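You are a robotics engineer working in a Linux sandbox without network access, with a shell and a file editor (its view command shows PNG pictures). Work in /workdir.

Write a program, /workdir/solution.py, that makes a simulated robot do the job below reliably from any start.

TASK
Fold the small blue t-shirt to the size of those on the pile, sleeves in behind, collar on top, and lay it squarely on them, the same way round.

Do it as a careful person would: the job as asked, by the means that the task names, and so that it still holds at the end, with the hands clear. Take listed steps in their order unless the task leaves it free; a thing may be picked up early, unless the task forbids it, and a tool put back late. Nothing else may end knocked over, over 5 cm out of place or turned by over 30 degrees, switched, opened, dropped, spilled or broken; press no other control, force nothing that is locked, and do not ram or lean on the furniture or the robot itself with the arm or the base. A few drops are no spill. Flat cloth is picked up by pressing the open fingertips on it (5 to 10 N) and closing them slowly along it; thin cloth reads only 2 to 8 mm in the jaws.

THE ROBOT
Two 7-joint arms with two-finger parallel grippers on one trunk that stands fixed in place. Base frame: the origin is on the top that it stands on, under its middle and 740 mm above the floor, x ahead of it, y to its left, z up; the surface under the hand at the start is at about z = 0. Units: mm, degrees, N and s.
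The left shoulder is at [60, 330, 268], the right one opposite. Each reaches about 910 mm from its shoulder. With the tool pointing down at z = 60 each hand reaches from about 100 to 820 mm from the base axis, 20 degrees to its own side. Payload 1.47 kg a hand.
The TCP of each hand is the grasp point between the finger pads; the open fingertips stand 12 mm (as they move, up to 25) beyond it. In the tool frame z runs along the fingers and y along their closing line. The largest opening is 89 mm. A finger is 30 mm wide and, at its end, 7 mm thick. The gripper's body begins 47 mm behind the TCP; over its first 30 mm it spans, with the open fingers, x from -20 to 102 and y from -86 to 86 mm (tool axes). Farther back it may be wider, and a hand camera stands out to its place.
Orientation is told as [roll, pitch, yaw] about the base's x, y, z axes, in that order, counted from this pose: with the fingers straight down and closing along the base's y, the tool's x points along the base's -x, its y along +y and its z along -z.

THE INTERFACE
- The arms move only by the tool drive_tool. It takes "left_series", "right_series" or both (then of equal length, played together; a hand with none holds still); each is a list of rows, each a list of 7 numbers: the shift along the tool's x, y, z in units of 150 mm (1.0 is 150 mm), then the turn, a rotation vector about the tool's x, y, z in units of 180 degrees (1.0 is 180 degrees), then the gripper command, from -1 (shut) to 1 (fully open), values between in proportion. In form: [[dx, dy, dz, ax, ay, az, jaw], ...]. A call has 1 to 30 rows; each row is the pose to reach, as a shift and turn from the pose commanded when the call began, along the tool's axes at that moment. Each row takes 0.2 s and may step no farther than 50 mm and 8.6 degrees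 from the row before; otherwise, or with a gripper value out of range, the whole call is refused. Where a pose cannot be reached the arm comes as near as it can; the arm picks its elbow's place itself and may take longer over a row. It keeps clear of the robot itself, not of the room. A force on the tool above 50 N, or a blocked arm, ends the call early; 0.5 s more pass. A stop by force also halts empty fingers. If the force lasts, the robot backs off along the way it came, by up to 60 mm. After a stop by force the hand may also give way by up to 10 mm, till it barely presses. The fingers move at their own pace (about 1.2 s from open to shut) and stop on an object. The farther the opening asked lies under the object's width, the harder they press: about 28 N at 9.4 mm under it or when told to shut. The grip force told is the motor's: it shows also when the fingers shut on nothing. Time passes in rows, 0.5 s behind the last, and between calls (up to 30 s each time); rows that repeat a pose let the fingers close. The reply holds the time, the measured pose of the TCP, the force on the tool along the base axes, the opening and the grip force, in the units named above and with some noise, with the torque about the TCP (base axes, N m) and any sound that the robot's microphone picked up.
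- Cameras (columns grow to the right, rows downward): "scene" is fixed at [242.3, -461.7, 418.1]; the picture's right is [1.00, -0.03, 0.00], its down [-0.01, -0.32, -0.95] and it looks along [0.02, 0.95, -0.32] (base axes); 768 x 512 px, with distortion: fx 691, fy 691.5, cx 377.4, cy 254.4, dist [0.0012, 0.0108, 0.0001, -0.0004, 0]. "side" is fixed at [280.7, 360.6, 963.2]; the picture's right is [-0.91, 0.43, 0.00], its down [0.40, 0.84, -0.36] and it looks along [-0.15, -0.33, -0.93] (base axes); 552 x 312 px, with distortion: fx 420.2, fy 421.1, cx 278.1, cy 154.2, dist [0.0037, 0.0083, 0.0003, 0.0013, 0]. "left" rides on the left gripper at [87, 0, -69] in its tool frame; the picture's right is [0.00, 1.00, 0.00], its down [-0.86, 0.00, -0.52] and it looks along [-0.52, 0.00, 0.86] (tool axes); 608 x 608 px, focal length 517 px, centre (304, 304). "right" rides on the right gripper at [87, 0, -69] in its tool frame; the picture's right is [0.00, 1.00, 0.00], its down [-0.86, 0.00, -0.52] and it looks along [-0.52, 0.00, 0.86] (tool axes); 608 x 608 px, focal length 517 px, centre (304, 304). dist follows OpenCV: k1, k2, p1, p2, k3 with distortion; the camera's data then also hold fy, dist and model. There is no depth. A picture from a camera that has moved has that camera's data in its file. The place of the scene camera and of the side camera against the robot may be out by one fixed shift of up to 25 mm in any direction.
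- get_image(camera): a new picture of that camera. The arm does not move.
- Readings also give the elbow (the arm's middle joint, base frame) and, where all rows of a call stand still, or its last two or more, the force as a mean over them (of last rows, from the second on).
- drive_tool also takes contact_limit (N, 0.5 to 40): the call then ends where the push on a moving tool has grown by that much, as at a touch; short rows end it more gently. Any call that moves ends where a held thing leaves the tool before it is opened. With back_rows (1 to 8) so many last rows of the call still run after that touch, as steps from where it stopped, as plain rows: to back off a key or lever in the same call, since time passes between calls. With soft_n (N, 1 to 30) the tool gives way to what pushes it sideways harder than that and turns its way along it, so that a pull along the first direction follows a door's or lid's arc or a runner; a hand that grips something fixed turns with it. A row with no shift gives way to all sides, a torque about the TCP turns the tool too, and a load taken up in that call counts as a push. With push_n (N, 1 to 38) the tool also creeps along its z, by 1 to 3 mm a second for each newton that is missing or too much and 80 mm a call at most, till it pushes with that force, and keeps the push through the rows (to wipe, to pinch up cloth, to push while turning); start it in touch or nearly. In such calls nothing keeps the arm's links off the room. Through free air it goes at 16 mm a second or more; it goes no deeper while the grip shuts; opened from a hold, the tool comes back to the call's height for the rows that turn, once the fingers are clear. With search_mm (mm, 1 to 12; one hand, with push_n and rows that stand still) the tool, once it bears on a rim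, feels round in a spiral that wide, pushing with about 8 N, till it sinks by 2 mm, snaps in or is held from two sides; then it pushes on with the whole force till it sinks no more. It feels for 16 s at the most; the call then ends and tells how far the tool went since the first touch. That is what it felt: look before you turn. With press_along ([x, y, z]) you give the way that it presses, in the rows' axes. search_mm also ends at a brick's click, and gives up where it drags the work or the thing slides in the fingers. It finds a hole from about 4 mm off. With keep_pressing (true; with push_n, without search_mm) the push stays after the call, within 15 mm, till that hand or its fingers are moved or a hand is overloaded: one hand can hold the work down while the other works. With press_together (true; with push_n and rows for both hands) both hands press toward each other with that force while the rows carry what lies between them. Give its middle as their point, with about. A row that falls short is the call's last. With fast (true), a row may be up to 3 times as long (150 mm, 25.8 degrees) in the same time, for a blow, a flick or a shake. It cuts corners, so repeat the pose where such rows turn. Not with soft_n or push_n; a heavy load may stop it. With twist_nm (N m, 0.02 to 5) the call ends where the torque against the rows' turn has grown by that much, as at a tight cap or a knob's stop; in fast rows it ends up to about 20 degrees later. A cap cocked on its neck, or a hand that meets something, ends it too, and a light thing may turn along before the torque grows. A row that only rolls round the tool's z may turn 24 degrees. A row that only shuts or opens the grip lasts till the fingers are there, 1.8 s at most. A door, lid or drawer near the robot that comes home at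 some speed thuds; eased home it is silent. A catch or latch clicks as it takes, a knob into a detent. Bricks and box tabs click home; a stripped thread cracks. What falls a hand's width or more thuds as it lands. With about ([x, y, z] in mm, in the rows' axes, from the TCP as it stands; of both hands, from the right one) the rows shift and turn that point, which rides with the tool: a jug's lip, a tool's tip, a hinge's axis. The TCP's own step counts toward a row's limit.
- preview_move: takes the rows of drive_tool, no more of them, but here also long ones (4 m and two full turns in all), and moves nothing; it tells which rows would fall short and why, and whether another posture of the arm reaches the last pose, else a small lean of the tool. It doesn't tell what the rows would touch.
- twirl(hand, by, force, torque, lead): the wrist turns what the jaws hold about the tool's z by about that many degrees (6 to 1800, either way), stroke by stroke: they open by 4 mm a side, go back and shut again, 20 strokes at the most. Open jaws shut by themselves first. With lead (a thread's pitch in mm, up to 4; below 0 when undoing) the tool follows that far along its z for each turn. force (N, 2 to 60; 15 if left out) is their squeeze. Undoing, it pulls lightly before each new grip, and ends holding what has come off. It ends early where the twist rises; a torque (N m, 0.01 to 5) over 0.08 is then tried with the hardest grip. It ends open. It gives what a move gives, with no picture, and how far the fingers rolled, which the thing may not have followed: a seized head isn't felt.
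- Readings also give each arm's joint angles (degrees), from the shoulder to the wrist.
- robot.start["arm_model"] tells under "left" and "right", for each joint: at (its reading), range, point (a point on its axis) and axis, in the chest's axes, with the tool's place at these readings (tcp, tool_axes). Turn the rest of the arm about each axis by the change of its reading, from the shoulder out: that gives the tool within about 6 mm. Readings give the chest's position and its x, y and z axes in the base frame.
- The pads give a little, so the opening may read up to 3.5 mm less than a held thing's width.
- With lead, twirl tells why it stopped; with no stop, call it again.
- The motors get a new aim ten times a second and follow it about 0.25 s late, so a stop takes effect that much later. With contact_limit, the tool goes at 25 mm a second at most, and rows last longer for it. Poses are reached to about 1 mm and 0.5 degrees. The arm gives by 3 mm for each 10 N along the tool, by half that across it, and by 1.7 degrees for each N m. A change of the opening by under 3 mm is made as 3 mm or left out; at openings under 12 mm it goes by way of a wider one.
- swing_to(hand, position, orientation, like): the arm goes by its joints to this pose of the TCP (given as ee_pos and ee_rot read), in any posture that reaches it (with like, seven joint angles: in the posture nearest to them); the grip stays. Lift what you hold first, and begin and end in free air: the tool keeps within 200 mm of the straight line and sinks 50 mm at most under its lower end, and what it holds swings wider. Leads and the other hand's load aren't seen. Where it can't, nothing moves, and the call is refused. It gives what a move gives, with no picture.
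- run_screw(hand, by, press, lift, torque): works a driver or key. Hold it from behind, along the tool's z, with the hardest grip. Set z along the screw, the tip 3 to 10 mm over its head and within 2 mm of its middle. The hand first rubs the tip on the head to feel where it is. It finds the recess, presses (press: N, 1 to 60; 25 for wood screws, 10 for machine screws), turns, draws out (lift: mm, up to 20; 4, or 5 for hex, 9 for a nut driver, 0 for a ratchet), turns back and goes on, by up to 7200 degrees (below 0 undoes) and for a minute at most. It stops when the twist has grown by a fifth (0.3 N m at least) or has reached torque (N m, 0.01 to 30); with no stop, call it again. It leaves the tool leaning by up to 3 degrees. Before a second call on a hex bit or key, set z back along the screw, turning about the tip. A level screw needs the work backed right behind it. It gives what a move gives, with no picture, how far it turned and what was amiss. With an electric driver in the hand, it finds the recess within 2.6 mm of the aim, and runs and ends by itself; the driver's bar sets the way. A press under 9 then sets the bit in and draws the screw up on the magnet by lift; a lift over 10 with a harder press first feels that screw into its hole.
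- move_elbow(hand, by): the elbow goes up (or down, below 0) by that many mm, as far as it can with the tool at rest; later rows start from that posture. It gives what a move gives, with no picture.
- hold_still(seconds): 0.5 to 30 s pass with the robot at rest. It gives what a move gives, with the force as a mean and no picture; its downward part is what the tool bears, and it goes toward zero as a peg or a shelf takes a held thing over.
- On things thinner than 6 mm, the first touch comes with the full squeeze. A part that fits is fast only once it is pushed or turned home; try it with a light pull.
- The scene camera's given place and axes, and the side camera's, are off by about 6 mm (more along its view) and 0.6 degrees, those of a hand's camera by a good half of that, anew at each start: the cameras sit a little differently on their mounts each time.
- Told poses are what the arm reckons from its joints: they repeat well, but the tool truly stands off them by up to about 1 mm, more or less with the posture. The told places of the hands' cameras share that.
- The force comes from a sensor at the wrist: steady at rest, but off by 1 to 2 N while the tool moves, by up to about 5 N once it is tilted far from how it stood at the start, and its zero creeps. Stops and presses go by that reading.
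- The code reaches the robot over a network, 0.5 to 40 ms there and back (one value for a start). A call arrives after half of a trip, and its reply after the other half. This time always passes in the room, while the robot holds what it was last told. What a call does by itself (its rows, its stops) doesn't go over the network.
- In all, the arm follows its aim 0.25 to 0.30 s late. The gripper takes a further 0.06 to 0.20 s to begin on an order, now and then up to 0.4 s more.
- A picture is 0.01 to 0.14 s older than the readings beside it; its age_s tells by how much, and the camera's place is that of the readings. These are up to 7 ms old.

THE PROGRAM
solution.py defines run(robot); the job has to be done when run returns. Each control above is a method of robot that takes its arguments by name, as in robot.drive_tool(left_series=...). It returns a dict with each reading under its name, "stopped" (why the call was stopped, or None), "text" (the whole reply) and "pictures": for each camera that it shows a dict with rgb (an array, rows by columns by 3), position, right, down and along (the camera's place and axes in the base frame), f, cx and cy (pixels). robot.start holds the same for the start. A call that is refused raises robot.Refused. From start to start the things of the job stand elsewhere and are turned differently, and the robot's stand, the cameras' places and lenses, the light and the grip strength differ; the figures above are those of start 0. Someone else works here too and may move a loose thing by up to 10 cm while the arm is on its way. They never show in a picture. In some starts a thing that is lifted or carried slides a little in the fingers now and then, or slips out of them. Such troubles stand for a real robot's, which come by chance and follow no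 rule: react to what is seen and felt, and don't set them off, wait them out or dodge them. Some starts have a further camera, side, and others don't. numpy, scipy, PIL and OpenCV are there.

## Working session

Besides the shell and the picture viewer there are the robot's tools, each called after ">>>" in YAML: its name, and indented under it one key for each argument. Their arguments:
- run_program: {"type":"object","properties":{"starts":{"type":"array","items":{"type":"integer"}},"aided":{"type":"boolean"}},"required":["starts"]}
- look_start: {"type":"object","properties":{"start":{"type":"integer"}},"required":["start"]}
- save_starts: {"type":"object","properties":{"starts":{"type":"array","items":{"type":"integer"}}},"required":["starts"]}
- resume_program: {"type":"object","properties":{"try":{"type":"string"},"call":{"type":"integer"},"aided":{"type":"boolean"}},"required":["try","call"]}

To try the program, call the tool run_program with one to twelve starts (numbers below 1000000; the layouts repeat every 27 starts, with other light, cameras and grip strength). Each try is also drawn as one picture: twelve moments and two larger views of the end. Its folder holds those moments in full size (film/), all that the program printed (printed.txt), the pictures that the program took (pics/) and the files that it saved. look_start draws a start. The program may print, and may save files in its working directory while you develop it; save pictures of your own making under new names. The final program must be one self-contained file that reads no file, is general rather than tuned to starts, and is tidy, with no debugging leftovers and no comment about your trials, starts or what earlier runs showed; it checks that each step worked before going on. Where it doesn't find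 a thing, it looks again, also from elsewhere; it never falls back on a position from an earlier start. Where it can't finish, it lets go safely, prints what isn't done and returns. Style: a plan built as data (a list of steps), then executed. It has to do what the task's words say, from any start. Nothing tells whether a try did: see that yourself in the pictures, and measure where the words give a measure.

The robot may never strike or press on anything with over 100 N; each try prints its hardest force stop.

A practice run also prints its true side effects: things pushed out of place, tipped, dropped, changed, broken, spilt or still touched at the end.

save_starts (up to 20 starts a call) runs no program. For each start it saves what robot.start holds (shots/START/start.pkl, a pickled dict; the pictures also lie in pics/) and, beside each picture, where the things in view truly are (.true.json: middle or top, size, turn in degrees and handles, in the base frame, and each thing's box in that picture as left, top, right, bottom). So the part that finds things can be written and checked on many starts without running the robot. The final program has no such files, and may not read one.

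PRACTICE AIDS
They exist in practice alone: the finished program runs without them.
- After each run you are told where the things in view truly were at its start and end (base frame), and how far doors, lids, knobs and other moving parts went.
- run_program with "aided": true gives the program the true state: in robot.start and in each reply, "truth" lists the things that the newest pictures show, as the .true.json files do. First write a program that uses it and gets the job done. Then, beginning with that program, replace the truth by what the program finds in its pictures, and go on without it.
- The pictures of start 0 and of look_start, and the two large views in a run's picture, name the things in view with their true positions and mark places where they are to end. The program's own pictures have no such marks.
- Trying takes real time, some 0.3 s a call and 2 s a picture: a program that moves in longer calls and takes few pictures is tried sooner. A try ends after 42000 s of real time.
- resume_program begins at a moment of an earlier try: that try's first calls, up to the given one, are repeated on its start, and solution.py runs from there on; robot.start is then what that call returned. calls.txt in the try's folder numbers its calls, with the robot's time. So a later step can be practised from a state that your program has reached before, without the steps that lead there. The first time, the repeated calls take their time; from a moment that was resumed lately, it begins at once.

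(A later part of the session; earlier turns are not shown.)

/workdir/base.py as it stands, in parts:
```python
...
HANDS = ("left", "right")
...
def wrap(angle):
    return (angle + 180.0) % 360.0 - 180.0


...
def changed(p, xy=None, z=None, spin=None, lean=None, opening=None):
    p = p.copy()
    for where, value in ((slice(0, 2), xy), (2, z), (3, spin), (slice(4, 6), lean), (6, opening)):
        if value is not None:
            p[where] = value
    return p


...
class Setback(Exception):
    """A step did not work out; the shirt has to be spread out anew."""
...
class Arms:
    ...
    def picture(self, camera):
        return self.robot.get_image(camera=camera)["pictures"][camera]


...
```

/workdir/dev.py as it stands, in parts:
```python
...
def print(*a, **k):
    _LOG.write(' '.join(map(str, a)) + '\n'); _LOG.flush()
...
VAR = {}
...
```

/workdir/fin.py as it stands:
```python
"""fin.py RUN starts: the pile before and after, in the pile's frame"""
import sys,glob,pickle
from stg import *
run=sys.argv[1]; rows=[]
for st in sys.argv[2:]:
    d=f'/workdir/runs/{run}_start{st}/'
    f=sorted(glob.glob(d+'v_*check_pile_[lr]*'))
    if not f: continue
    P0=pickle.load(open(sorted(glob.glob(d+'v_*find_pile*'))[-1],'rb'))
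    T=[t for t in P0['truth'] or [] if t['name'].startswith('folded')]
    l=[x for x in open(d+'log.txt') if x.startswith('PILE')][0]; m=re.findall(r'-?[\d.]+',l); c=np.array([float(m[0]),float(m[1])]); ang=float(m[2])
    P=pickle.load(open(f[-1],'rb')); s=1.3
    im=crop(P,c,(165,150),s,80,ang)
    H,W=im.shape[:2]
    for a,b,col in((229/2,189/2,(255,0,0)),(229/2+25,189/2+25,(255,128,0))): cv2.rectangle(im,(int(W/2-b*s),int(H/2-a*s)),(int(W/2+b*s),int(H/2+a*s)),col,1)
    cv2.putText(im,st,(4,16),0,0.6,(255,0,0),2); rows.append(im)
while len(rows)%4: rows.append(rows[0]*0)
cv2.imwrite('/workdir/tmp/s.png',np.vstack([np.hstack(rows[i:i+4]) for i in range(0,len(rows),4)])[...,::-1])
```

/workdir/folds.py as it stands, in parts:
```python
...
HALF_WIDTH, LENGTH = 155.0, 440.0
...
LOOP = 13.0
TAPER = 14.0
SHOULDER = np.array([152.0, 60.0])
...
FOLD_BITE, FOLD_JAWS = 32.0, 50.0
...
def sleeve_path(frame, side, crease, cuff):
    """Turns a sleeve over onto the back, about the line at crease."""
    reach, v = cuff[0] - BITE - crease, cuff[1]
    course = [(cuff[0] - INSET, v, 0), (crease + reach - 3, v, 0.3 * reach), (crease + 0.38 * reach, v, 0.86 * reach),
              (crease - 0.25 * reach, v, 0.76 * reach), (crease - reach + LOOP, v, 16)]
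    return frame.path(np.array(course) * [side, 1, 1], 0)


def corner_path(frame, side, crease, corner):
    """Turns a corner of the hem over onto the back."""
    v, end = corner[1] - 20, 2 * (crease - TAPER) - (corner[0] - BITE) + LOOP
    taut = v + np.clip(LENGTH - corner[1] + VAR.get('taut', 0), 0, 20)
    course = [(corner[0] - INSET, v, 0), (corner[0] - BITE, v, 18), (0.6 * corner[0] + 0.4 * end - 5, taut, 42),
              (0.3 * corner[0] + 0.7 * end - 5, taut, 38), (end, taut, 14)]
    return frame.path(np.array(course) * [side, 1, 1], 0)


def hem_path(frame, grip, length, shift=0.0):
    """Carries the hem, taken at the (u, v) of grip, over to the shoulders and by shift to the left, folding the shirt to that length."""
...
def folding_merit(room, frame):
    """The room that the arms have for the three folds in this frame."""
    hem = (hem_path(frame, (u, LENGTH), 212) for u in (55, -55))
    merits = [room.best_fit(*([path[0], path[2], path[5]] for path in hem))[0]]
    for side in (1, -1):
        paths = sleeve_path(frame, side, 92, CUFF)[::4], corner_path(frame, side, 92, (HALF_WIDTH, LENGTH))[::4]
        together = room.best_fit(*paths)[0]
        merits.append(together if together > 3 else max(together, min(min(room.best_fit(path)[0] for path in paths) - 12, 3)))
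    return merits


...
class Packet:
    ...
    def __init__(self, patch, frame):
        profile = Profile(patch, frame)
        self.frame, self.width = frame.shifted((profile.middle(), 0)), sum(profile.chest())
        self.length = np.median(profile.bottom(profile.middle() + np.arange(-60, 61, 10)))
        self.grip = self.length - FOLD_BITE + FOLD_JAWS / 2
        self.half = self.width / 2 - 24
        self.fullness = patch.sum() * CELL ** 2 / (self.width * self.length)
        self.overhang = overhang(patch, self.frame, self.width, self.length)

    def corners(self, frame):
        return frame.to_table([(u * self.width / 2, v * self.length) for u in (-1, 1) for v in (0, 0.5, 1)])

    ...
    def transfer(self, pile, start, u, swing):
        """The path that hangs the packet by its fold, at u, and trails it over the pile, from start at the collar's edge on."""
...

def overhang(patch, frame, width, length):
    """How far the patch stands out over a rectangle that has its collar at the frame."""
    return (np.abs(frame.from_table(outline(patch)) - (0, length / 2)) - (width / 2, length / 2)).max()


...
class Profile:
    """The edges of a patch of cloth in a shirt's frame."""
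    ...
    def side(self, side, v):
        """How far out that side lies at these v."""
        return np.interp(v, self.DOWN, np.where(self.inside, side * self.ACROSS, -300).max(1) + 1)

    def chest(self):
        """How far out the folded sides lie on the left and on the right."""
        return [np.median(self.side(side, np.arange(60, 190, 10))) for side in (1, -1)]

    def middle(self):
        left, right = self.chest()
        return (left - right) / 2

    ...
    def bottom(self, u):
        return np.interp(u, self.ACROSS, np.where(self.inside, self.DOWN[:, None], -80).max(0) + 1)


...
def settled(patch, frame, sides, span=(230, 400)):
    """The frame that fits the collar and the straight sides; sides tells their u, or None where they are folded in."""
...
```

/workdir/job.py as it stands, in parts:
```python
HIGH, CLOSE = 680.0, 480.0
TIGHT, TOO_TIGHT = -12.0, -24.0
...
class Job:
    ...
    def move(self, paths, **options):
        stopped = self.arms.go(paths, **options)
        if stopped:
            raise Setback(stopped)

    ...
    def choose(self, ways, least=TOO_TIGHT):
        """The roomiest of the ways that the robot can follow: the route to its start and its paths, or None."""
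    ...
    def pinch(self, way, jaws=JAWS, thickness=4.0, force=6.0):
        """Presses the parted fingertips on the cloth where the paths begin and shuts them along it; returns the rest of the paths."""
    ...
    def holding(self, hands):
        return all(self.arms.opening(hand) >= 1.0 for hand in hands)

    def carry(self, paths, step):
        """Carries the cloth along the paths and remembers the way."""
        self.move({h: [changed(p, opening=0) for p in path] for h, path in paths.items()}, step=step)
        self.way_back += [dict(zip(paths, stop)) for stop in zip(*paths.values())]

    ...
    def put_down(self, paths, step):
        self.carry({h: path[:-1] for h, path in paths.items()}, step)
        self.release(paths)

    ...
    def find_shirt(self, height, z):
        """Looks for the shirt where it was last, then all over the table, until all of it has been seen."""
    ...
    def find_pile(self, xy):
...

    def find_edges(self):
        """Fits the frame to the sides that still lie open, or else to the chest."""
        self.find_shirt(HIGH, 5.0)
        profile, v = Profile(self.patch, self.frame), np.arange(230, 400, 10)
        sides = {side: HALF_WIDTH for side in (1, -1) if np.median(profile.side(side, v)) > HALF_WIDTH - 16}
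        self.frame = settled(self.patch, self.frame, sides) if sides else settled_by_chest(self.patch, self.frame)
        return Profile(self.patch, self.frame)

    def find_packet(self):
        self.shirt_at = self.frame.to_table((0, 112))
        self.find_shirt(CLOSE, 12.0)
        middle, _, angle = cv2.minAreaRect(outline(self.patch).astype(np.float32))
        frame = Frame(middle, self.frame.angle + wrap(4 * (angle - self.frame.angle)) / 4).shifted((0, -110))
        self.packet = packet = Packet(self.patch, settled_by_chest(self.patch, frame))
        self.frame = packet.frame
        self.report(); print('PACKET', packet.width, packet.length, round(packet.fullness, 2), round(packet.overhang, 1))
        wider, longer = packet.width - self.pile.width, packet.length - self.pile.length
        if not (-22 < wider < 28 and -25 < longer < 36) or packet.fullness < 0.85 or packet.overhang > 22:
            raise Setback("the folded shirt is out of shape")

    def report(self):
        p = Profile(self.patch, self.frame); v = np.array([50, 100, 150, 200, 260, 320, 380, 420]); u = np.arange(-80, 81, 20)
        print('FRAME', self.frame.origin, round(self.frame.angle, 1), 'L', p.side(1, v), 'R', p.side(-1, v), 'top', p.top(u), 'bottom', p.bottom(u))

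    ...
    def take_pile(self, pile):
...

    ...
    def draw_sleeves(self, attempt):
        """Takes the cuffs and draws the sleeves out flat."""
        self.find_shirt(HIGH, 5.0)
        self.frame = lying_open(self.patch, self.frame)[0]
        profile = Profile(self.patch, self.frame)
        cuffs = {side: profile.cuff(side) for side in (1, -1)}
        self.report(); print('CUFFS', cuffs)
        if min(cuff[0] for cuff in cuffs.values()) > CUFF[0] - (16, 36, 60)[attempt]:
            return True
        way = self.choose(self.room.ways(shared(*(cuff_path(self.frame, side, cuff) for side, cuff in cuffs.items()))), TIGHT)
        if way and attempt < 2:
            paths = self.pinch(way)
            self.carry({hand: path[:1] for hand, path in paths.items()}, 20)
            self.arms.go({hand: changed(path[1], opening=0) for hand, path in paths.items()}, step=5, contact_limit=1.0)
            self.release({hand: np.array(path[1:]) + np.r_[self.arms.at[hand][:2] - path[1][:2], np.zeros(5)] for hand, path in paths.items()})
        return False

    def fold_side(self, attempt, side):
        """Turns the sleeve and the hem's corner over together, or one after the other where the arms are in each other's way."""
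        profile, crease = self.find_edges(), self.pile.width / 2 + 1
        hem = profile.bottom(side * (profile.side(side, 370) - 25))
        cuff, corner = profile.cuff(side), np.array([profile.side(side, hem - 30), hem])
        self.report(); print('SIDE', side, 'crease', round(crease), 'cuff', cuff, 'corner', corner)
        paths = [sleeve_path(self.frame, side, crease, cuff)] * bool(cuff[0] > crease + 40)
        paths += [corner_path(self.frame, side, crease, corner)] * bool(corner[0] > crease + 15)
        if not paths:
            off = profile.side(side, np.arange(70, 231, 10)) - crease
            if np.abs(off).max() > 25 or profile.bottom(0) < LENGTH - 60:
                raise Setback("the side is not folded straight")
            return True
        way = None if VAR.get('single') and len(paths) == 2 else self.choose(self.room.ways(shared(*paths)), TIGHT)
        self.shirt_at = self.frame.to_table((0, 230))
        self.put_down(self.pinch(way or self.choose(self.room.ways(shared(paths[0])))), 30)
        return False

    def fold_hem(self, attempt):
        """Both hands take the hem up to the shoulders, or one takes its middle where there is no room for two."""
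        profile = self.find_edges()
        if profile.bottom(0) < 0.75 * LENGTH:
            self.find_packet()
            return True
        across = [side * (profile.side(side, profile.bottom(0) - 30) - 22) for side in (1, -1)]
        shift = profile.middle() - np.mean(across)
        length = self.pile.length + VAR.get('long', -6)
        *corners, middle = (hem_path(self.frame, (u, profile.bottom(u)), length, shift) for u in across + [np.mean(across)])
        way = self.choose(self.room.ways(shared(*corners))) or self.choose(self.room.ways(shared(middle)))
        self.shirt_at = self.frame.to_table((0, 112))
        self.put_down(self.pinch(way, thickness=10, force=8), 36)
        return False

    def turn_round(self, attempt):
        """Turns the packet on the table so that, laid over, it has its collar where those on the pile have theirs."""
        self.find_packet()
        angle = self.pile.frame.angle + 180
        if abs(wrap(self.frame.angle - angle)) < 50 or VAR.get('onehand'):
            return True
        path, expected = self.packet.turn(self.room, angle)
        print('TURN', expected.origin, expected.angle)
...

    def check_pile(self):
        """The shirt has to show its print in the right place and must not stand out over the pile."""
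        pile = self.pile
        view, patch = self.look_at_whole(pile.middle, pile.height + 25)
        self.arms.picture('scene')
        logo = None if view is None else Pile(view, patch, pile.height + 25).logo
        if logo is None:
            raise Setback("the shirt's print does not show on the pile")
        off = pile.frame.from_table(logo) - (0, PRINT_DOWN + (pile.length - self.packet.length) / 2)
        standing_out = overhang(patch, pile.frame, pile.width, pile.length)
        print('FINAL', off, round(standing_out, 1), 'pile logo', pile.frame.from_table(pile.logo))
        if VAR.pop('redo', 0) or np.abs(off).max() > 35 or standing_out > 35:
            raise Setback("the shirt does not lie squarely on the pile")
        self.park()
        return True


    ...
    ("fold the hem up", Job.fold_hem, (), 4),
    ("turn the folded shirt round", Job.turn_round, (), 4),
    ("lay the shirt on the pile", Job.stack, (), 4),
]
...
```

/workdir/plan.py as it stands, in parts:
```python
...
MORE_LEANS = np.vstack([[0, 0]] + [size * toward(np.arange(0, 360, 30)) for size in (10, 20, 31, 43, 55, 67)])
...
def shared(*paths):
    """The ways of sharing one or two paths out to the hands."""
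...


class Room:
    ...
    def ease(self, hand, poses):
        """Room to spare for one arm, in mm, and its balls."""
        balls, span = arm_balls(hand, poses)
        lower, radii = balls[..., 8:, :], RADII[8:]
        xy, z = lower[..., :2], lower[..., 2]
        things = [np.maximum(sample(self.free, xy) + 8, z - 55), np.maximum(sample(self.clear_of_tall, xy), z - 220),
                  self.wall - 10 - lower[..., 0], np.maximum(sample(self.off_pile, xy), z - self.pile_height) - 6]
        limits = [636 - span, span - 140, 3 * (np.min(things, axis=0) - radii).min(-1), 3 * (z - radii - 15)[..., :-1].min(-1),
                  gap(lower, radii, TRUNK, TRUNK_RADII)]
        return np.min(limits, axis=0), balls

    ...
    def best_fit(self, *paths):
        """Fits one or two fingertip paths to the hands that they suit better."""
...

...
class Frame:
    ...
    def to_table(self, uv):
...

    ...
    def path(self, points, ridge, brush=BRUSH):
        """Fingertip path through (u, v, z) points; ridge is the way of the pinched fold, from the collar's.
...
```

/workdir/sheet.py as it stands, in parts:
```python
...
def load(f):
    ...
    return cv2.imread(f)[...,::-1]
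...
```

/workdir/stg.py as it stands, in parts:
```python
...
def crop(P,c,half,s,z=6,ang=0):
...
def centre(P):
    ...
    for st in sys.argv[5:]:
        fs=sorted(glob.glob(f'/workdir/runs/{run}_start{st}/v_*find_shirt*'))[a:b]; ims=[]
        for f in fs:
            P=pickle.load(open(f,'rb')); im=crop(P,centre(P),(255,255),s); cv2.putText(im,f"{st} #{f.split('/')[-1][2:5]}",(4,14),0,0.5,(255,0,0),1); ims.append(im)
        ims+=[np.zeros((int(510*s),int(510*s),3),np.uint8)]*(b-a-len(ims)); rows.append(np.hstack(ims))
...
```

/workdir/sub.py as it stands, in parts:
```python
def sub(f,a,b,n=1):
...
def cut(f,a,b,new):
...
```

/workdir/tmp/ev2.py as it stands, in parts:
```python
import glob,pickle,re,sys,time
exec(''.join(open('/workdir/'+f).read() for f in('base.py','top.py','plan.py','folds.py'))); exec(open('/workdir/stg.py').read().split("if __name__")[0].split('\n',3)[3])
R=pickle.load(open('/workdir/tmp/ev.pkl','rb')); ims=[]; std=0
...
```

```bash
cd /workdir; mkdir -p old5; cp base.py top.py plan.py folds.py job.py var.py old5/; cat sub.py; cat > tmp/ed.py <<'E'
from sub import *
sub('plan.py','span - 140,','0.4 * (span - 140),')
cut('folds.py','    def corners(self, frame):','def overhang(','''    def transfer(self, pile, start, swing):
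        """The path that hangs the packet by its fold, swings it round and trails it over the pile, from start at the collar's edge on."""
        z, hang = pile.height + 8, self.length - FOLD_BITE
        end = (pile.length + self.length) / 2 - 10
        take = self.frame.path([(0, self.grip, 0), (0, 0.8 * hang, 0.7 * hang), (0, 0.7 * hang, z + hang + 70)], 90, brush=0)
        give = pile.frame.path([(0, start, z + hang + 68), (0, start + 12, z + hang), (0, 0.55 * hang, z + 0.65 * hang), (0, end, z + 20)], 90)
        return take + [changed(p, spin=take[0][3] + swing) for p in give]

    def transfers(self, pile, start):
        swing = wrap(pile.frame.angle - self.frame.angle - 180)
        return [{hand: self.transfer(pile, start, s)} for hand in HANDS for s in (swing, swing - 360 * np.sign(swing))]


''')
sub('folds.py','        self.half = self.width / 2 - 24\n','')
sub('folds.py','TAPER = 14.0','TAPER = 16.0')
cut('folds.py','    hem = (hem_path(frame, (u, LENGTH), 212) for u in (55, -55))','    for side in (1, -1):\n        paths = sleeve_path','''    hem = hem_path(frame, (0, LENGTH), 212)
    merits = [room.best_fit([hem[0], hem[2], hem[5]])[0]]
''')
sub('folds.py',"min(min(room.best_fit(path)[0] for path in paths) - 12, 3)))","min(min(room.best_fit(path)[0] for path in paths) - 15, 0)))")
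sub('folds.py',"together if together > 3 else","together if together > 0 else")
sub('folds.py',"LENGTH - corner[1] + VAR.get('taut', 0)","LENGTH - corner[1]")
cut('job.py','    def fold_side(self','    def check_pile(self','''    def fold_side(self, attempt, side):
        """Turns the sleeve and the hem's corner over together, or one after the other where the arms are in each other's way."""
        profile, crease = self.find_edges(), self.pile.width / 2 + (5 if side > 0 else 0) + VAR.get('wide', 0)
        hem = profile.bottom(side * (profile.side(side, 370) - 25))
        cuff, corner = profile.cuff(side), np.array([profile.side(side, hem - 30), hem])
        self.report(); print('SIDE', side, 'crease', round(crease), 'cuff', cuff, 'corner', corner)
        sleeve_out, corner_out = cuff[0] > crease + 40, corner[0] > crease + 15
        if not sleeve_out and not corner_out:
            off = profile.side(side, np.arange(70, 231, 10)) - crease
            if np.abs(off).max() > 25 or profile.bottom(0) < LENGTH - 60:
                raise Setback("the side is not folded straight")
            return True
        sleeves = [sleeve_path(self.frame, side, crease - (0 if corner_out else 14), cuff - (inset, 0)) for inset in (0, 28)]
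        corners = [corner_path(self.frame, side, crease, corner - (0, inset)) for inset in (0, 25)]
        choices = [(pair, TIGHT) for pair in product(sleeves, corners) if sleeve_out and corner_out and not VAR.get('single')]
        choices += [([path], least) for least in (TIGHT, TOO_TIGHT) for path in (corners if corner_out else sleeves)]
        way = next(filter(None, (self.choose(self.room.ways(shared(*paths)), least) for paths, least in choices)), None)
        self.shirt_at = self.frame.to_table((0, 230))
        self.put_down(self.pinch(way), 30)
        return False

    def fold_hem(self, attempt):
        """Takes the hem by its middle, where its corners meet, up to the shoulders."""
        profile = self.find_edges()
        if profile.bottom(0) < 0.75 * LENGTH:
            self.find_packet()
            return True
        across = [side * (profile.side(side, profile.bottom(0) - 30) - 18) for side in (1, -1)]
        shift = profile.middle() - np.mean(across)
        length = self.pile.length - 6
        self.report()
        *corners, middle = (hem_path(self.frame, (u, profile.bottom(u)), length, shift) for u in across + [np.mean(across)])
        way = VAR.get('twohem') and self.choose(self.room.ways(shared(*corners)), 5) or self.choose(self.room.ways(shared(middle), MORE_LEANS))
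        self.shirt_at = self.frame.to_table((0, 112))
        self.put_down(self.pinch(way, thickness=10, force=8), 36)
        return False

    def stack(self, attempt):
        """Lifts the packet by the middle of its fold and lays it over onto the pile."""
        if self.stacked:
            return self.check_pile()
        self.find_packet()
        self.take_pile(self.find_pile(self.pile.middle) or self.pile)
        ways = [(spare - drawback, paths) for start, drawback in ((-40, 0), (-5, 8))
                for spare, paths in self.room.ways(self.packet.transfers(self.pile, start), MORE_LEANS)]
        paths = self.pinch(self.choose(sorted(ways, key=lambda way: -way[0])), jaws=FOLD_JAWS, thickness=14, force=8)
        for first, last in ((0, 2), (2, 3)):
            self.carry({h: path[first:last] for h, path in paths.items()}, 36)
            self.on_pile = last == 3 and not self.holding(paths)
            if not self.holding(paths):
                raise Setback("the folded shirt has slipped out of the fingers")
        self.move({hand: [self.arms.at[hand]] * 3 for hand in paths})
        self.arms.picture('scene')
        self.on_pile = self.stacked = True
        self.put_down({h: path[3:] for h, path in paths.items()}, 30)
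        return False

''')
sub('job.py','''    ("turn the folded shirt round", Job.turn_round, (), 4),\n''','')
sub('job.py',"(16, 36, 60)[attempt]","(16, 55, 60)[attempt]")
cut('job.py','    def find_edges(self):','    def find_packet(self):','''    def find_edges(self):
        """Fits the frame to the sides that still lie open, or else to those that are folded in at the chest."""
        self.find_shirt(HIGH, 5.0)
        profile, v = Profile(self.patch, self.frame), np.arange(230, 400, 10)
        lying = {side: HALF_WIDTH for side in (1, -1) if np.median(profile.side(side, v)) > HALF_WIDTH - 16}
        folded = {side: None for side in (1, -1) if profile.side(side, 130) < HALF_WIDTH - 25}
        if lying or folded:
            self.frame = settled(self.patch, self.frame, lying or folded, (230, 400) if lying else (60, 230))
        return Profile(self.patch, self.frame)

''')
E
python - <<'E'
import sys; sys.path.insert(0,'/workdir'); exec(open('/workdir/tmp/ed.py').read())
E
cat > var.py <<'E'
VARIANTS = {8: {'twohem': 1}, 19: {'wide': 4}, 3: {'single': 1}, 2: {'twohem': 1, 'wide': 4}}
E
./mk.sh base.py top.py plan.py folds.py job.py var.py
(python tmp/t5.py 0 1 2 3 4 5 6 7 8 9 10 11 12 13 > tmp/o1.txt 2>&1 &) ; timeout 560 python tmp/t5.py 14 15 16 17 18 19 20 21 22 23 24 25 26 > tmp/o2.txt 2>&1; cat tmp/o1.txt tmp/o2.txt
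```

```text
def sub(f,a,b,n=1):
    s=open(f).read(); assert s.count(a)>=1,(f,a); assert n==0 or s.count(a)==n,(f,a,s.count(a)); open(f,'w').write(s.replace(a,b))
def cut(f,a,b,new):
    s=open(f).read(); i=s.index(a); j=s.index(b,i); open(f,'w').write(s[:i]+new+s[j:])
14 cpu 7 sim 100 F:12 L:11.5 F:12 L:11.5 F:25 F:25 F:25 F:17 F:[ ['SITE [613.  30.] 0 [19.5 25.  25.  25. ]']
15 cpu 28 sim 107 F:-1 L:2.155 F:-1 L:2.349 F:-5 F:18 F:-2 F:20 F:[ ['SITE [456.6 237.1] 22 [ 5.3 -4.5 -5.2 18.2]']
16 cpu 28 sim 101 F:1 L:1.554 F:1 L:2.045 F:14 N:-16 N:-16 F:15 F:17 F:20 F:[ ['SITE [607.4 233. ] 8 [ 8.8 18.2 14.1 10.7]']
17 cpu 8 sim 100 F:14 L:14.46 F:14 L:13.59 F:24 F:25 F:25 F:22 F:[ ['SITE [564.  162.7] 34 [22.5 25.  23.8 23.9]']
18 cpu 7 sim 99 F:12 L:11.5 F:12 L:11.5 F:25 F:25 F:25 F:18 F:[ ['SITE [613. -30.] 0 [19.5 25.  25.  25. ]']
19 cpu 7 sim 99 F:12 L:11.5 F:12 L:11.5 F:25 F:22 F:25 F:16 F:[ ['SITE [583.  60.] 0 [19.5 25.  24.7 21.2]']
20 cpu 7 sim 98 F:12 L:11.5 F:12 L:11.5 F:25 F:22 F:25 F:22 F:[ ['SITE [608.1  43.6] -12 [19.5 25.  25.  21.8]']
21 cpu 8 sim 99 F:9 L:11.5 F:12 L:11.5 F:25 F:22 F:25 F:20 F:[ ['SITE [606.1   9.1] 4 [19.5 25.  25.  21.4]']
22 cpu 7 sim 99 F:12 L:11.5 F:12 L:11.5 F:19 F:25 F:25 F:22 F:[ ['SITE [583.  90.] 0 [19.5 25.  18.8 25. ]']
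23 cpu 28 sim 99 F:7 L:7.766 F:7 L:9.076 F:15 F:18 F:18 F:22 F:[ ['SITE [488.2 280.8] 34 [15.3 17.5 15.5 16.2]']
24 cpu 7 sim 101 F:13 L:14.5 F:13 L:14.5 F:24 F:24 F:25 F:20 F:[ ['SITE [559.7 191.5] 28 [21.4 25.  23.8 24.5]']
25 cpu 6 sim 100 F:12 L:11.5 F:12 L:11.5 F:22 F:24 F:25 F:25 F:[-0.1 ['SITE [608.1 -73.6] 12 [19.5 23.3 21.8 25. ]']
26 cpu 27 sim 100 F:11 L:11.5 F:11 L:11.5 F:25 F:20 F:25 F:20 F:[ ['SITE [624.2  47.2] -6 [19.4 24.3 25.  18.8]']
```

```bash
cd /workdir; sleep 45; cat tmp/o1.txt
```

```text
(no output)
```

```bash
cd /workdir; sleep 60; cat tmp/o1.txt; ps aux | grep t5 | head -3
```

```text
0 cpu 27 sim 101 F:4 L:4.0 F:4 L:4.0 F:22 F:20 F:20 F:25 F:[ ['SITE [616.3 180.9] -1 [12.  18.2 23.8 19.3]']
1 cpu 24 sim 98 F:11 L:11.25 F:11 L:11.25 F:25 F:23 F:25 F:20 F:[ ['SITE [594.3  99. ] 12 [19.2 25.  25.  22.5]']
2 cpu 7 sim 102 F:12 L:11.5 F:12 L:11.5 F:22 F:25 F:25 F:25 F:[ ['SITE [608.1 -73.6] 12 [19.5 23.3 21.8 25. ]']
3 cpu 7 sim 98 F:12 L:11.5 F:12 L:11.5 F:19 F:25 F:25 F:20 F:[ ['SITE [583.  90.] 0 [19.5 25.  18.8 25. ]']
4 cpu 7 sim 100 F:12 L:11.5 F:12 L:11.5 F:22 F:25 F:25 F:20 F:[-0. ['SITE [608.1 -73.6] 12 [19.5 23.3 21.8 25. ]']
5 cpu 29 sim 102 F:7 L:6.527 F:7 L:4.0 N:-167 N:-166 N:-164 N:-163 F:16 F:12 F:14 F:25 F:[ ['SITE [631.8 265.5] -15 [14.8 13.7  0.  12.1]']
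6 cpu 26 sim 99 F:11 L:11.25 F:11 L:11.25 F:22 F:25 F:25 F:20 F:[ ['SITE [603.6 154.2] 13 [19.2 25.  22.3 25. ]']
7 cpu 27 sim 101 F:8 L:7.75 F:8 L:7.75 F:25 F:25 F:20 F:20 F:[ ['SITE [643. 180.] 0 [15.8 18.2 25.  25. ]']
8 cpu 9 sim 99 F:14 L:14.5 F:14 L:14.5 F:22 F:22 F:22 F:25 F:[ ['SITE [534.3 179.5] 24 [22.5 21.4 22.5 21.2]']
9 cpu 30 sim 99 F:9 L:9.444 F:9 L:10.78 F:16 F:20 F:19 F:22 F:[ ['SITE [488.1 277.9] 34 [17.  17.5 16.2 18.8]']
10 cpu 8 sim 100 F:11 L:10.92 F:11 L:8.133 F:25 F:19 F:25 F:20 F:[ ['SITE [576.  -97.9] 5 [19.2 25.  25.  18.8]']
11 cpu 31 sim 99 F:8 L:7.75 F:8 L:7.75 N:-275 N:-267 N:-251 N:-251 F:15 F:1 F:25 F:22 F:[ ['SITE [626.9 178.7] -45 [15.8 25.   0.   0.6]']
12 cpu 7 sim 100 F:12 L:11.5 F:12 L:11.5 F:25 F:25 F:25 F:17 F:[ ['SITE [583.  30.] 0 [19.5 25.  25.  25. ]']
13 cpu 27 sim 102 F:6 L:6.259 F:6 L:7.704 F:14 F:16 F:14 F:22 F:[ ['SITE [477.8 290.6] 35 [13.8 14.2 14.2 15. ]']
agent     8211  0.0  0.0   4320  2664 ?        S    03:17   0:00 grep t5
```

>>> run_program:
  starts: [8,6,19,20,2,3,25,9,11,5,0,15]
  aided: true

```text
start 8: the program ran to its end; ended at 223 s after 152 calls; force stops 0; side effects: none; picture: runs/017_start8/film.png
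truly, at the start (base frame, mm): small blue t-shirt middle [296.0, 68.0, 26.0], its own corners (two of the hem, then the upper outer ends) [[313.0, 60.0, 1.0], [284.0, 120.0, 1.0], [266.0, 158.0, 5.0], [355.0, -11.0, 1.0]], the middle of its top edge [306.0, 183.0, 1.0], 23% lying open; folded blue t-shirt middle [448.0, -291.0, 52.0], turned -113.0 degrees; folded blue t-shirt middle [454.0, -287.0, 31.0], turned -112.0 degrees; folded blue t-shirt middle [446.0, -289.0, 10.0], turned -115.0 degrees; clothes basket middle [454.0, 510.0, 25.0], turned -90.0 degrees
truly, at the end (base frame, mm): small blue t-shirt middle [430.0, -292.0, 80.0], its own corners (two of the hem, then the upper outer ends) [[543.0, -280.0, 68.0], [496.0, -385.0, 79.0], [465.0, -304.0, 88.0], [449.0, -349.0, 80.0]], the middle of its top edge [519.0, -349.0, 71.0], 26% lying open

start 6: the program ran to its end; ended at 155 s after 100 calls; force stops 0; side effects: none; picture: runs/017_start6/film.png
truly, at the start (base frame, mm): small blue t-shirt middle [298.0, 57.0, 26.0], its own corners (two of the hem, then the upper outer ends) [[316.0, 53.0, 1.0], [273.0, 105.0, 1.0], [246.0, 137.0, 5.0], [375.0, -4.0, 1.0]], the middle of its top edge [278.0, 171.0, 1.0], 24% lying open; clothes basket middle [404.0, 610.0, 25.0], turned -90.0 degrees; washing powder box middle [649.0, 620.0, 65.0], turned -85.0 degrees; folded blue t-shirt middle [335.0, -256.0, 52.0], turned -78.0 degrees; folded blue t-shirt middle [341.0, -245.0, 31.0], turned -76.0 degrees; folded blue t-shirt middle [337.0, -252.0, 10.0], turned -79.0 degrees
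truly, at the end (base frame, mm): small blue t-shirt middle [455.0, 146.0, 14.0], its own corners (two of the hem, then the upper outer ends) [[597.0, 161.0, 3.0], [358.0, 219.0, 4.0], [515.0, 124.0, 11.0], [496.0, 179.0, 20.0]], the middle of its top edge [590.0, 154.0, 2.0], 32% lying open; folded blue t-shirt middle [335.0, -256.0, 52.0], turned -78.0 degrees

start 19: the program ran to its end; ended at 208 s after 153 calls; force stops 0; side effects: none; picture: runs/017_start19/film.png
truly, at the start (base frame, mm): small blue t-shirt middle [357.0, 3.0, 26.0], its own corners (two of the hem, then the upper outer ends) [[374.0, -6.0, 1.0], [347.0, 55.0, 1.0], [329.0, 94.0, 5.0], [415.0, -77.0, 1.0]], the middle of its top edge [370.0, 117.0, 1.0], 24% lying open; folded blue t-shirt middle [278.0, -275.0, 52.0], turned -89.0 degrees; folded blue t-shirt middle [286.0, -269.0, 31.0], turned -88.0 degrees; folded blue t-shirt middle [279.0, -277.0, 10.0], turned -90.0 degrees; clothes basket middle [404.0, 460.0, 25.0], turned -90.0 degrees
truly, at the end (base frame, mm): small blue t-shirt middle [299.0, -273.0, 74.0], its own corners (two of the hem, then the upper outer ends) [[268.0, -309.0, 64.0], [250.0, -266.0, 74.0], [398.0, -322.0, 45.0], [370.0, -164.0, 12.0]], the middle of its top edge [441.0, -325.0, 55.0], 33% lying open; folded blue t-shirt middle [278.0, -275.0, 52.0], turned -89.0 degrees

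start 20: the program ran to its end; ended at 135 s after 100 calls; force stops 0; side effects: none; picture: runs/017_start20/film.png
truly, at the start (base frame, mm): small blue t-shirt middle [444.0, 148.0, 26.0], its own corners (two of the hem, then the upper outer ends) [[454.0, 132.0, 1.0], [463.0, 198.0, 1.0], [468.0, 240.0, 5.0], [451.0, 50.0, 1.0]], the middle of its top edge [515.0, 239.0, 1.0], 24% lying open; folded blue t-shirt middle [236.0, -215.0, 52.0], turned -155.0 degrees; folded blue t-shirt middle [241.0, -217.0, 31.0], turned -154.0 degrees; folded blue t-shirt middle [234.0, -213.0, 10.0], turned -157.0 degrees
truly, at the end (base frame, mm): small blue t-shirt middle [450.0, 139.0, 15.0], its own corners (two of the hem, then the upper outer ends) [[574.0, 83.0, 14.0], [397.0, 252.0, 2.0], [509.0, 155.0, 23.0], [501.0, 148.0, 21.0]], the middle of its top edge [575.0, 96.0, 2.0], 29% lying open; folded blue t-shirt middle [236.0, -215.0, 52.0], turned -155.0 degrees

start 2: the program ran to its end; ended at 166 s after 121 calls; force stops 0; side effects: none; picture: runs/017_start2/film.png
truly, at the start (base frame, mm): small blue t-shirt middle [351.0, -131.0, 26.0], its own corners (two of the hem, then the upper outer ends) [[367.0, -141.0, 1.0], [345.0, -78.0, 1.0], [330.0, -39.0, 5.0], [402.0, -215.0, 1.0]], the middle of its top edge [372.0, -18.0, 1.0], 23% lying open; folded blue t-shirt middle [228.0, -549.0, 52.0], turned -69.0 degrees; folded blue t-shirt middle [231.0, -545.0, 31.0], turned -68.0 degrees; folded blue t-shirt middle [229.0, -551.0, 10.0], turned -71.0 degrees
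truly, at the end (base frame, mm): small blue t-shirt middle [228.0, -559.0, 79.0], its own corners (two of the hem, then the upper outer ends) [[269.0, -467.0, 68.0], [261.0, -602.0, 74.0], [371.0, -604.0, 54.0], [303.0, -469.0, 64.0]], the middle of its top edge [322.0, -486.0, 77.0], 30% lying open

start 3: the program ran to its end; ended at 192 s after 147 calls; force stops 0; side effects: none; picture: runs/017_start3/film.png
truly, at the start (base frame, mm): small blue t-shirt middle [343.0, 5.0, 26.0], its own corners (two of the hem, then the upper outer ends) [[358.0, -7.0, 1.0], [342.0, 58.0, 1.0], [331.0, 99.0, 5.0], [386.0, -84.0, 1.0]], the middle of its top edge [375.0, 115.0, 1.0], 24% lying open; folded blue t-shirt middle [378.0, -311.0, 52.0], turned -103.0 degrees; folded blue t-shirt middle [384.0, -314.0, 31.0], turned -102.0 degrees; folded blue t-shirt middle [377.0, -317.0, 10.0], turned -105.0 degrees; clothes basket middle [454.0, 510.0, 25.0], turned -90.0 degrees
truly, at the end (base frame, mm): small blue t-shirt middle [384.0, 132.0, 14.0], its own corners (two of the hem, then the upper outer ends) [[518.0, 124.0, 21.0], [273.0, 165.0, 14.0], [402.0, 104.0, 10.0], [423.0, 189.0, 31.0]], the middle of its top edge [536.0, 109.0, 2.0], 31% lying open; folded blue t-shirt middle [378.0, -311.0, 52.0], turned -103.0 degrees

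start 25: the program ran to its end; ended at 169 s after 117 calls; force stops 0; side effects: none; picture: runs/017_start25/film.png
truly, at the start (base frame, mm): small blue t-shirt middle [323.0, -122.0, 26.0], its own corners (two of the hem, then the upper outer ends) [[340.0, -130.0, 1.0], [308.0, -71.0, 1.0], [288.0, -34.0, 5.0], [386.0, -198.0, 1.0]], the middle of its top edge [327.0, -8.0, 1.0], 24% lying open; folded blue t-shirt middle [349.0, -503.0, 52.0], turned -67.0 degrees; folded blue t-shirt middle [352.0, -500.0, 31.0], turned -65.0 degrees; folded blue t-shirt middle [350.0, -506.0, 10.0], turned -68.0 degrees; clothes basket middle [454.0, 310.0, 25.0], turned -90.0 degrees; washing powder box middle [699.0, 320.0, 65.0], turned -85.0 degrees
truly, at the end (base frame, mm): small blue t-shirt middle [346.0, -503.0, 80.0], its own corners (two of the hem, then the upper outer ends) [[390.0, -418.0, 69.0], [413.0, -528.0, 71.0], [377.0, -459.0, 79.0], [390.0, -500.0, 72.0]], the middle of its top edge [427.0, -436.0, 64.0], 27% lying open

start 9: the program ran to its end; ended at 164 s after 104 calls; force stops 0; side effects: none; picture: runs/017_start9/film.png
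truly, at the start (base frame, mm): small blue t-shirt middle [403.0, 135.0, 26.0], its own corners (two of the hem, then the upper outer ends) [[420.0, 127.0, 1.0], [388.0, 186.0, 1.0], [367.0, 223.0, 5.0], [466.0, 59.0, 1.0]], the middle of its top edge [406.0, 250.0, 1.0], 24% lying open; folded blue t-shirt middle [435.0, -130.0, 52.0], turned -111.0 degrees; folded blue t-shirt middle [440.0, -128.0, 31.0], turned -110.0 degrees; folded blue t-shirt middle [432.0, -130.0, 10.0], turned -112.0 degrees; clothes basket middle [454.0, 660.0, 25.0], turned -90.0 degrees
truly, at the end (base frame, mm): small blue t-shirt middle [348.0, 196.0, 15.0], its own corners (two of the hem, then the upper outer ends) [[451.0, 256.0, 11.0], [212.0, 240.0, 2.0], [393.0, 215.0, 8.0], [410.0, 216.0, 20.0]], the middle of its top edge [469.0, 261.0, 2.0], 31% lying open

start 11: the program ran to its end; ended at 172 s after 111 calls; force stops 0; side effects: none; picture: runs/017_start11/film.png
truly, at the start (base frame, mm): small blue t-shirt middle [419.0, 197.0, 26.0], its own corners (two of the hem, then the upper outer ends) [[433.0, 184.0, 1.0], [425.0, 250.0, 1.0], [419.0, 292.0, 5.0], [450.0, 104.0, 1.0]], the middle of its top edge [465.0, 303.0, 1.0], 24% lying open; folded blue t-shirt middle [410.0, -46.0, 52.0], turned -93.0 degrees; folded blue t-shirt middle [415.0, -43.0, 31.0], turned -92.0 degrees; folded blue t-shirt middle [409.0, -51.0, 10.0], turned -94.0 degrees; clothes basket middle [454.0, 710.0, 25.0], turned -90.0 degrees
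truly, at the end (base frame, mm): small blue t-shirt middle [498.0, 302.0, 14.0], its own corners (two of the hem, then the upper outer ends) [[569.0, 185.0, 5.0], [530.0, 481.0, 4.0], [472.0, 273.0, 17.0], [539.0, 236.0, 13.0]], the middle of its top edge [579.0, 186.0, 2.0], 33% lying open

start 5: the program ran to its end; ended at 198 s after 132 calls; force stops 0; side effects: none; picture: runs/017_start5/film.png
truly, at the start (base frame, mm): small blue t-shirt middle [401.0, 285.0, 26.0], its own corners (two of the hem, then the upper outer ends) [[419.0, 282.0, 1.0], [373.0, 331.0, 1.0], [344.0, 361.0, 5.0], [481.0, 228.0, 1.0]], the middle of its top edge [374.0, 397.0, 1.0], 24% lying open; folded blue t-shirt middle [231.0, 9.0, 52.0], turned -117.0 degrees; folded blue t-shirt middle [236.0, 15.0, 31.0], turned -116.0 degrees; clothes basket middle [454.0, 760.0, 25.0], turned -90.0 degrees; folded blue t-shirt middle [228.0, 12.0, 10.0], turned -118.0 degrees
truly, at the end (base frame, mm): small blue t-shirt middle [224.0, 17.0, 80.0], its own corners (two of the hem, then the upper outer ends) [[364.0, 50.0, 50.0], [285.0, -95.0, 64.0], [237.0, 52.0, 76.0], [253.0, -31.0, 81.0]], the middle of its top edge [330.0, -36.0, 64.0], 27% lying open

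start 0: the program ran to its end; ended at 139 s after 80 calls; force stops 0; side effects: none; picture: runs/017_start0/film.png
truly, at the start (base frame, mm): small blue t-shirt middle [292.0, 147.0, 26.0], its own corners (two of the hem, then the upper outer ends) [[309.0, 139.0, 1.0], [279.0, 199.0, 1.0], [260.0, 237.0, 5.0], [353.0, 70.0, 1.0]], the middle of its top edge [299.0, 262.0, 1.0], 24% lying open; folded blue t-shirt middle [315.0, -107.0, 52.0], turned -70.0 degrees; clothes basket middle [354.0, 660.0, 25.0], turned -90.0 degrees; folded blue t-shirt middle [318.0, -103.0, 31.0], turned -68.0 degrees; folded blue t-shirt middle [316.0, -109.0, 10.0], turned -71.0 degrees; washing powder box middle [599.0, 670.0, 65.0], turned -85.0 degrees
truly, at the end (base frame, mm): small blue t-shirt middle [364.0, 232.0, 9.0], its own corners (two of the hem, then the upper outer ends) [[144.0, 199.0, 12.0], [180.0, 213.0, 12.0], [493.0, 254.0, 21.0], [476.0, 258.0, 21.0]], the middle of its top edge [560.0, 256.0, 2.0], 52% lying open

start 15: the program ran to its end; ended at 93 s after 41 calls; force stops 0; side effects: none; picture: runs/017_start15/film.png
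truly, at the start (base frame, mm): small blue t-shirt middle [162.0, 74.0, 26.0], its own corners (two of the hem, then the upper outer ends) [[179.0, 65.0, 1.0], [153.0, 127.0, 1.0], [136.0, 165.0, 5.0], [218.0, -7.0, 1.0]], the middle of its top edge [177.0, 188.0, 1.0], 24% lying open; folded blue t-shirt middle [280.0, -231.0, 52.0], turned -99.0 degrees; folded blue t-shirt middle [285.0, -233.0, 31.0], turned -98.0 degrees; folded blue t-shirt middle [279.0, -240.0, 10.0], turned -101.0 degrees; washing powder box middle [499.0, 520.0, 65.0], turned -85.0 degrees
truly, at the end (base frame, mm): small blue t-shirt middle [309.0, 88.0, 5.0], its own corners (two of the hem, then the upper outer ends) [[55.0, 186.0, 7.0], [308.0, 341.0, 19.0], [564.0, 96.0, 7.0], [192.0, -37.0, 28.0]], the middle of its top edge [419.0, -84.0, 2.0], 90% lying open; folded blue t-shirt middle [280.0, -231.0, 52.0], turned -99.0 degrees
```

```bash
cd /workdir; python sm.py 017 8 6 19 20 2 3 25 9 11 5 0 15; rm -f tmp/s.png; python fin.py 017 8 6 19 20 2 3 25 9 11 5 0 15
```

```text
8 | | | s0.29u m45.55/-54.0 T F11 (4.3 5.9) L260 s0.41u m18.16/-10.0 H0 F11 (3.5 3.5) L258 s0.55d m1.24/34.0 S0 F25 (3.5 4.1) L284 s0.58d m1.8/44.0 H0 F4 (3.2 1.9) L281 s0.62d m1.0/26.0 S0 F25 (3.2 2.7) L288 s0.71d m0.84/88.0 | | F20 (2.7 3.2) | F24 (3.2 3.2) | NOWAY:-4:inf F25 (3.2) P 178.0 211.0 0.95 15.8 | F25 (4.3) FINAL [-6.2  2.5] 14.4
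6 | | | s0.27u m45.59/-52.0 T F11 (4.0 6.1) L269 s0.53u m18.16/10.0 H0 F11 (2.9 2.9) L280 s0.66d m0.48/56.0 | F25 (2.9 5.5) | F25 (3.2 2.5) | F25 (4.0 3.2) | F25 (2.5) P 200.0 248.0 0.93 27.7 <<the folded shirt is out of shape.>>
19 | | | s0.31u m41.4/-56.0 T F11 (3.8 6.7) L267 s0.36u m18.16/-4.0 H0 F11 (3.5 3.5) L248 s0.48d m1.47/-26.0 S0 F25 (3.5 3.2) L294 s0.65d m1.24/20.0 H0 F-10 (1.9 2.9) L283 s0.76d m0.59/24.0 | F25 (2.9 3.2) | F24 (3.2 2.9) | F25 (3.8 3.2) | F23 (1.6) P 176.0 236.0 0.95 6.6 | F6!84.0 F6 (3.8) <<the shirt's print does not show on the pile.>>
20 | | | s0.27u m41.08/-58.0 T F12 (4.8 6.4) L262 s0.38u m18.16/12.0 H0 F12 (2.8 2.8) L265 s0.68d m0.76/44.0 | F25 (3.6 4.1) | F22 (4.1 2.8) | F20 (3.6 2.8) | F25 (2.4) P 176.0 235.0 0.98 27.3 <<the folded shirt is out of shape.>>
2 | | | s0.3u m43.36/-52.0 T F12 (4.8 5.1) L283 s0.4u m9.2/-18.0 H0 F12 (2.6 2.9) L268 s0.55d m0.7/54.0 | F25 (3.2 2.6) | F22 (3.2 2.9) | F25 (2.9 2.9) | NOWAY:-26:inf F22 (1.6) P 202.0 241.0 0.92 21.8 | F25 (4.8) <<the shirt's print does not show on the pile.>>
3 | | | s0.31u m41.38/-58.0 T F12 (3.9 6.9) L267 s0.47u m10.0/0.0 H0 F12 (3.6 3.6) L248 s0.68d m0.49/34.0 | F25 (2.4 3.3) | F18 (2.4) F25 (2.4) | F25 (2.4) F24 (2.7) F21 (3.3) F25 (4.5) | F25 (2.4) P 176.0 276.0 0.92 35.7 <<the folded shirt is out of shape.>>
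25 | | | s0.26u m43.19/-64.0 T F12 (4.0 6.0) L268 s0.41u m18.16/-28.0 H0 F12 (2.8 3.6) L269 s0.71d m0.38/66.0 | F25 (3.6 4.8) | F22 (2.8 2.8) | F23 (2.8 4.4) | F25 (3.6) P 172.0 213.0 0.93 8.2 | F25 (4.8) FINAL [ 1.1 -2.9] 14.2
9 | | | s0.29u m43.24/-52.0 T F9 (4.4 6.8) L270 s0.41u m10.16/-8.0 H0 F9 (2.8 3.6) L240 s0.5d m0.87/36.0 | F19 (2.8 3.6) | F15 (3.2 3.2) | F24 (3.6 2.4) | F-2 (2.0) P 198.0 241.0 0.96 27.9 <<the folded shirt is out of shape.>>
11 | | | s0.3u m43.24/-52.0 T F8 (3.9 6.7) L270 s0.4u m18.16/-18.0 H0 F8 (3.6 4.5) L247 s0.66d m0.88/40.0 | F22 (2.0 3.6) | NOWAY:-251:inf NOWAY:-250:inf NOWAY:-223:inf NOWAY:-223:inf F18 (2.0) F25 (2.8) | F-2 (3.6 4.5) | F25 (2.0) P 180.0 252.0 1.04 51.1 <<the folded shirt is out of shape.>>
5 | | | s0.27u m43.28/-52.0 T F6 (4.0 6.8) L269 s0.44u m18.16/-6.0 H0 F6 (2.9 4.0) L264 s0.68d m0.59/72.0 | | NOWAY:-158:inf NOWAY:-158:inf NOWAY:-157:inf NOWAY:-158:inf F18 (2.5) F25 (3.2) | F8 (2.5 3.6) F22 (3.6) | F11!6.0 F2 (2.1) P 186.0 213.0 0.91 5.8 | F25 (4.0) <<the shirt's print does not show on the pile.>>
0 | | | s0.3u m45.54/-56.0 T F-1 (4.3 7.3) L265 s0.45u m18.16/-16.0 H0 F8 (2.7 3.5) L271 s0.65d m0.48/38.0 | F25 (3.5 3.2) | F2!57.0 NOWAY:2:57.0 F10 (4.1 3.5) | F22 (2.7 2.4) !!stopped in row 6 (left hand): the arm was blocked (arm near the other arm); the commanded pose is now the measured  << (arm near the other arm); the commanded pose is now the measured one.>> !!stopped in row 2 (left hand): the arm was blocked (arm near the other arm); the commanded pose is now the measured 
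15 | | | s0.32u m43.19/-54.0 T F-9 (4.5 6.7) L272 s0.36u m18.16/-22.0 H0 F15 (2.9 3.2) L284 !!stopped in row 8 (left hand): the arm was blocked (arm near the other arm); the commanded pose is now the measured  << (arm near the other arm); the commanded pose is now the measured one.>>
```

View /workdir/tmp/s.png

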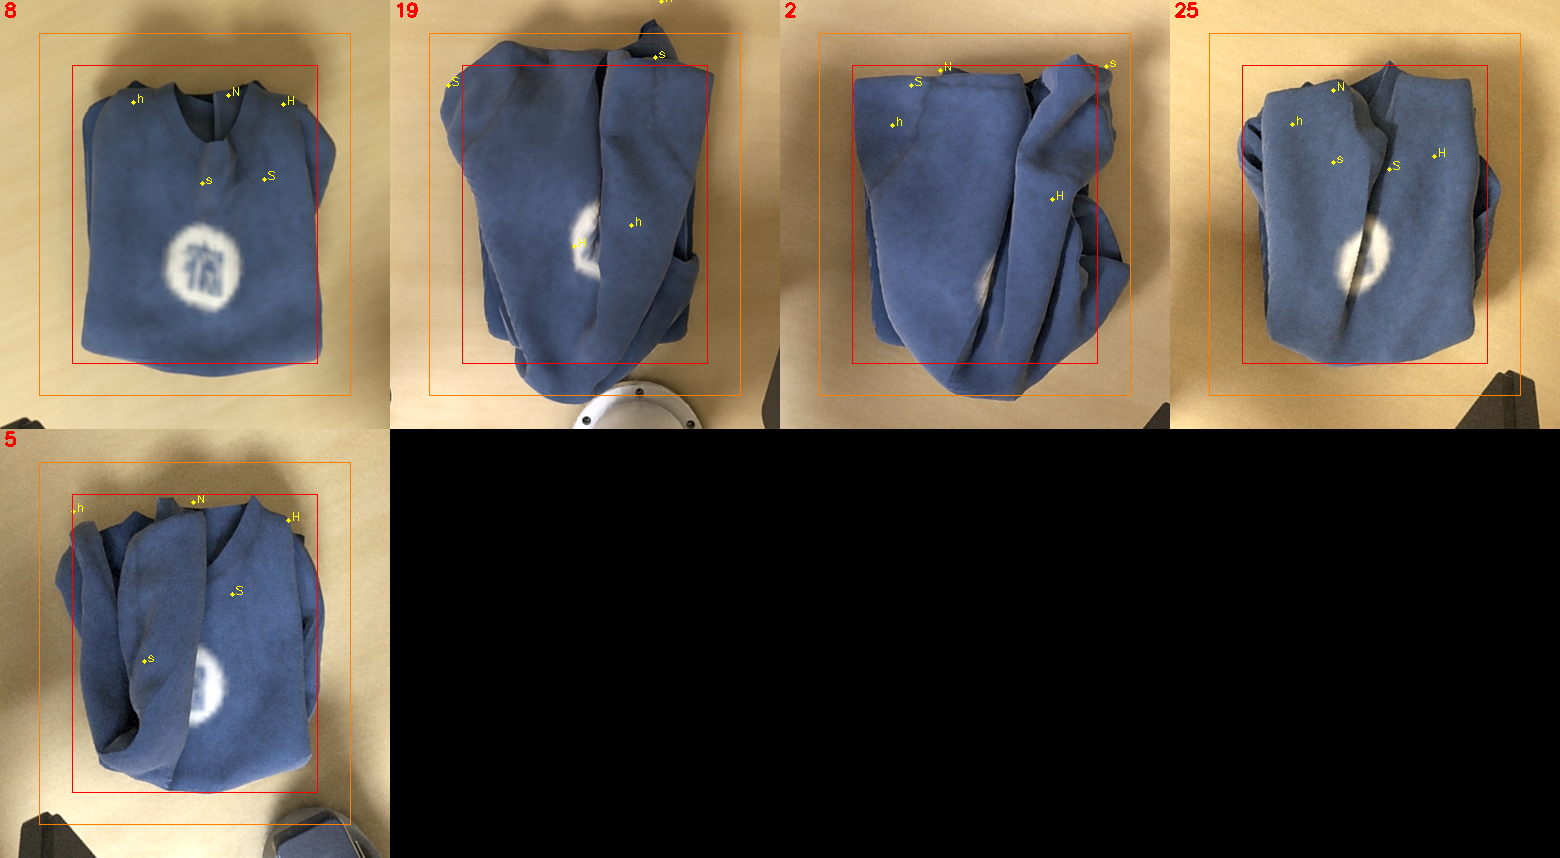

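```bash
cd /workdir; cat > tmp/last.py <<'E'
"""last.py RUN n scale starts: the last n shirt pictures of each start"""
import sys; sys.path.insert(0,'/workdir')
from stg import *
run,n,s=sys.argv[1],int(sys.argv[2]),float(sys.argv[3]); ims=[]
for st in sys.argv[4:]:
    fs=sorted(glob.glob(f'/workdir/runs/{run}_start{st}/v_*find_shirt*'))[-n:]
    for f in fs:
        P=pickle.load(open(f,'rb')); im=crop(P,centre(P),(255,255),s); cv2.putText(im,f"{st} #{f.split('/')[-1][2:5]}",(4,14),0,0.5,(255,0,0),1); ims.append(im)
k=int(2000/(510*s))//n*n
while len(ims)%k: ims.append(ims[0]*0)
cv2.imwrite('/workdir/tmp/s.png',np.vstack([np.hstack(ims[i:i+k]) for i in range(0,len(ims),k)])[...,::-1])
E
rm -f tmp/s.png; python tmp/last.py 017 3 0.6 8 6 19 20 2 3 25 9 11 5
```

```text
(no output)
```

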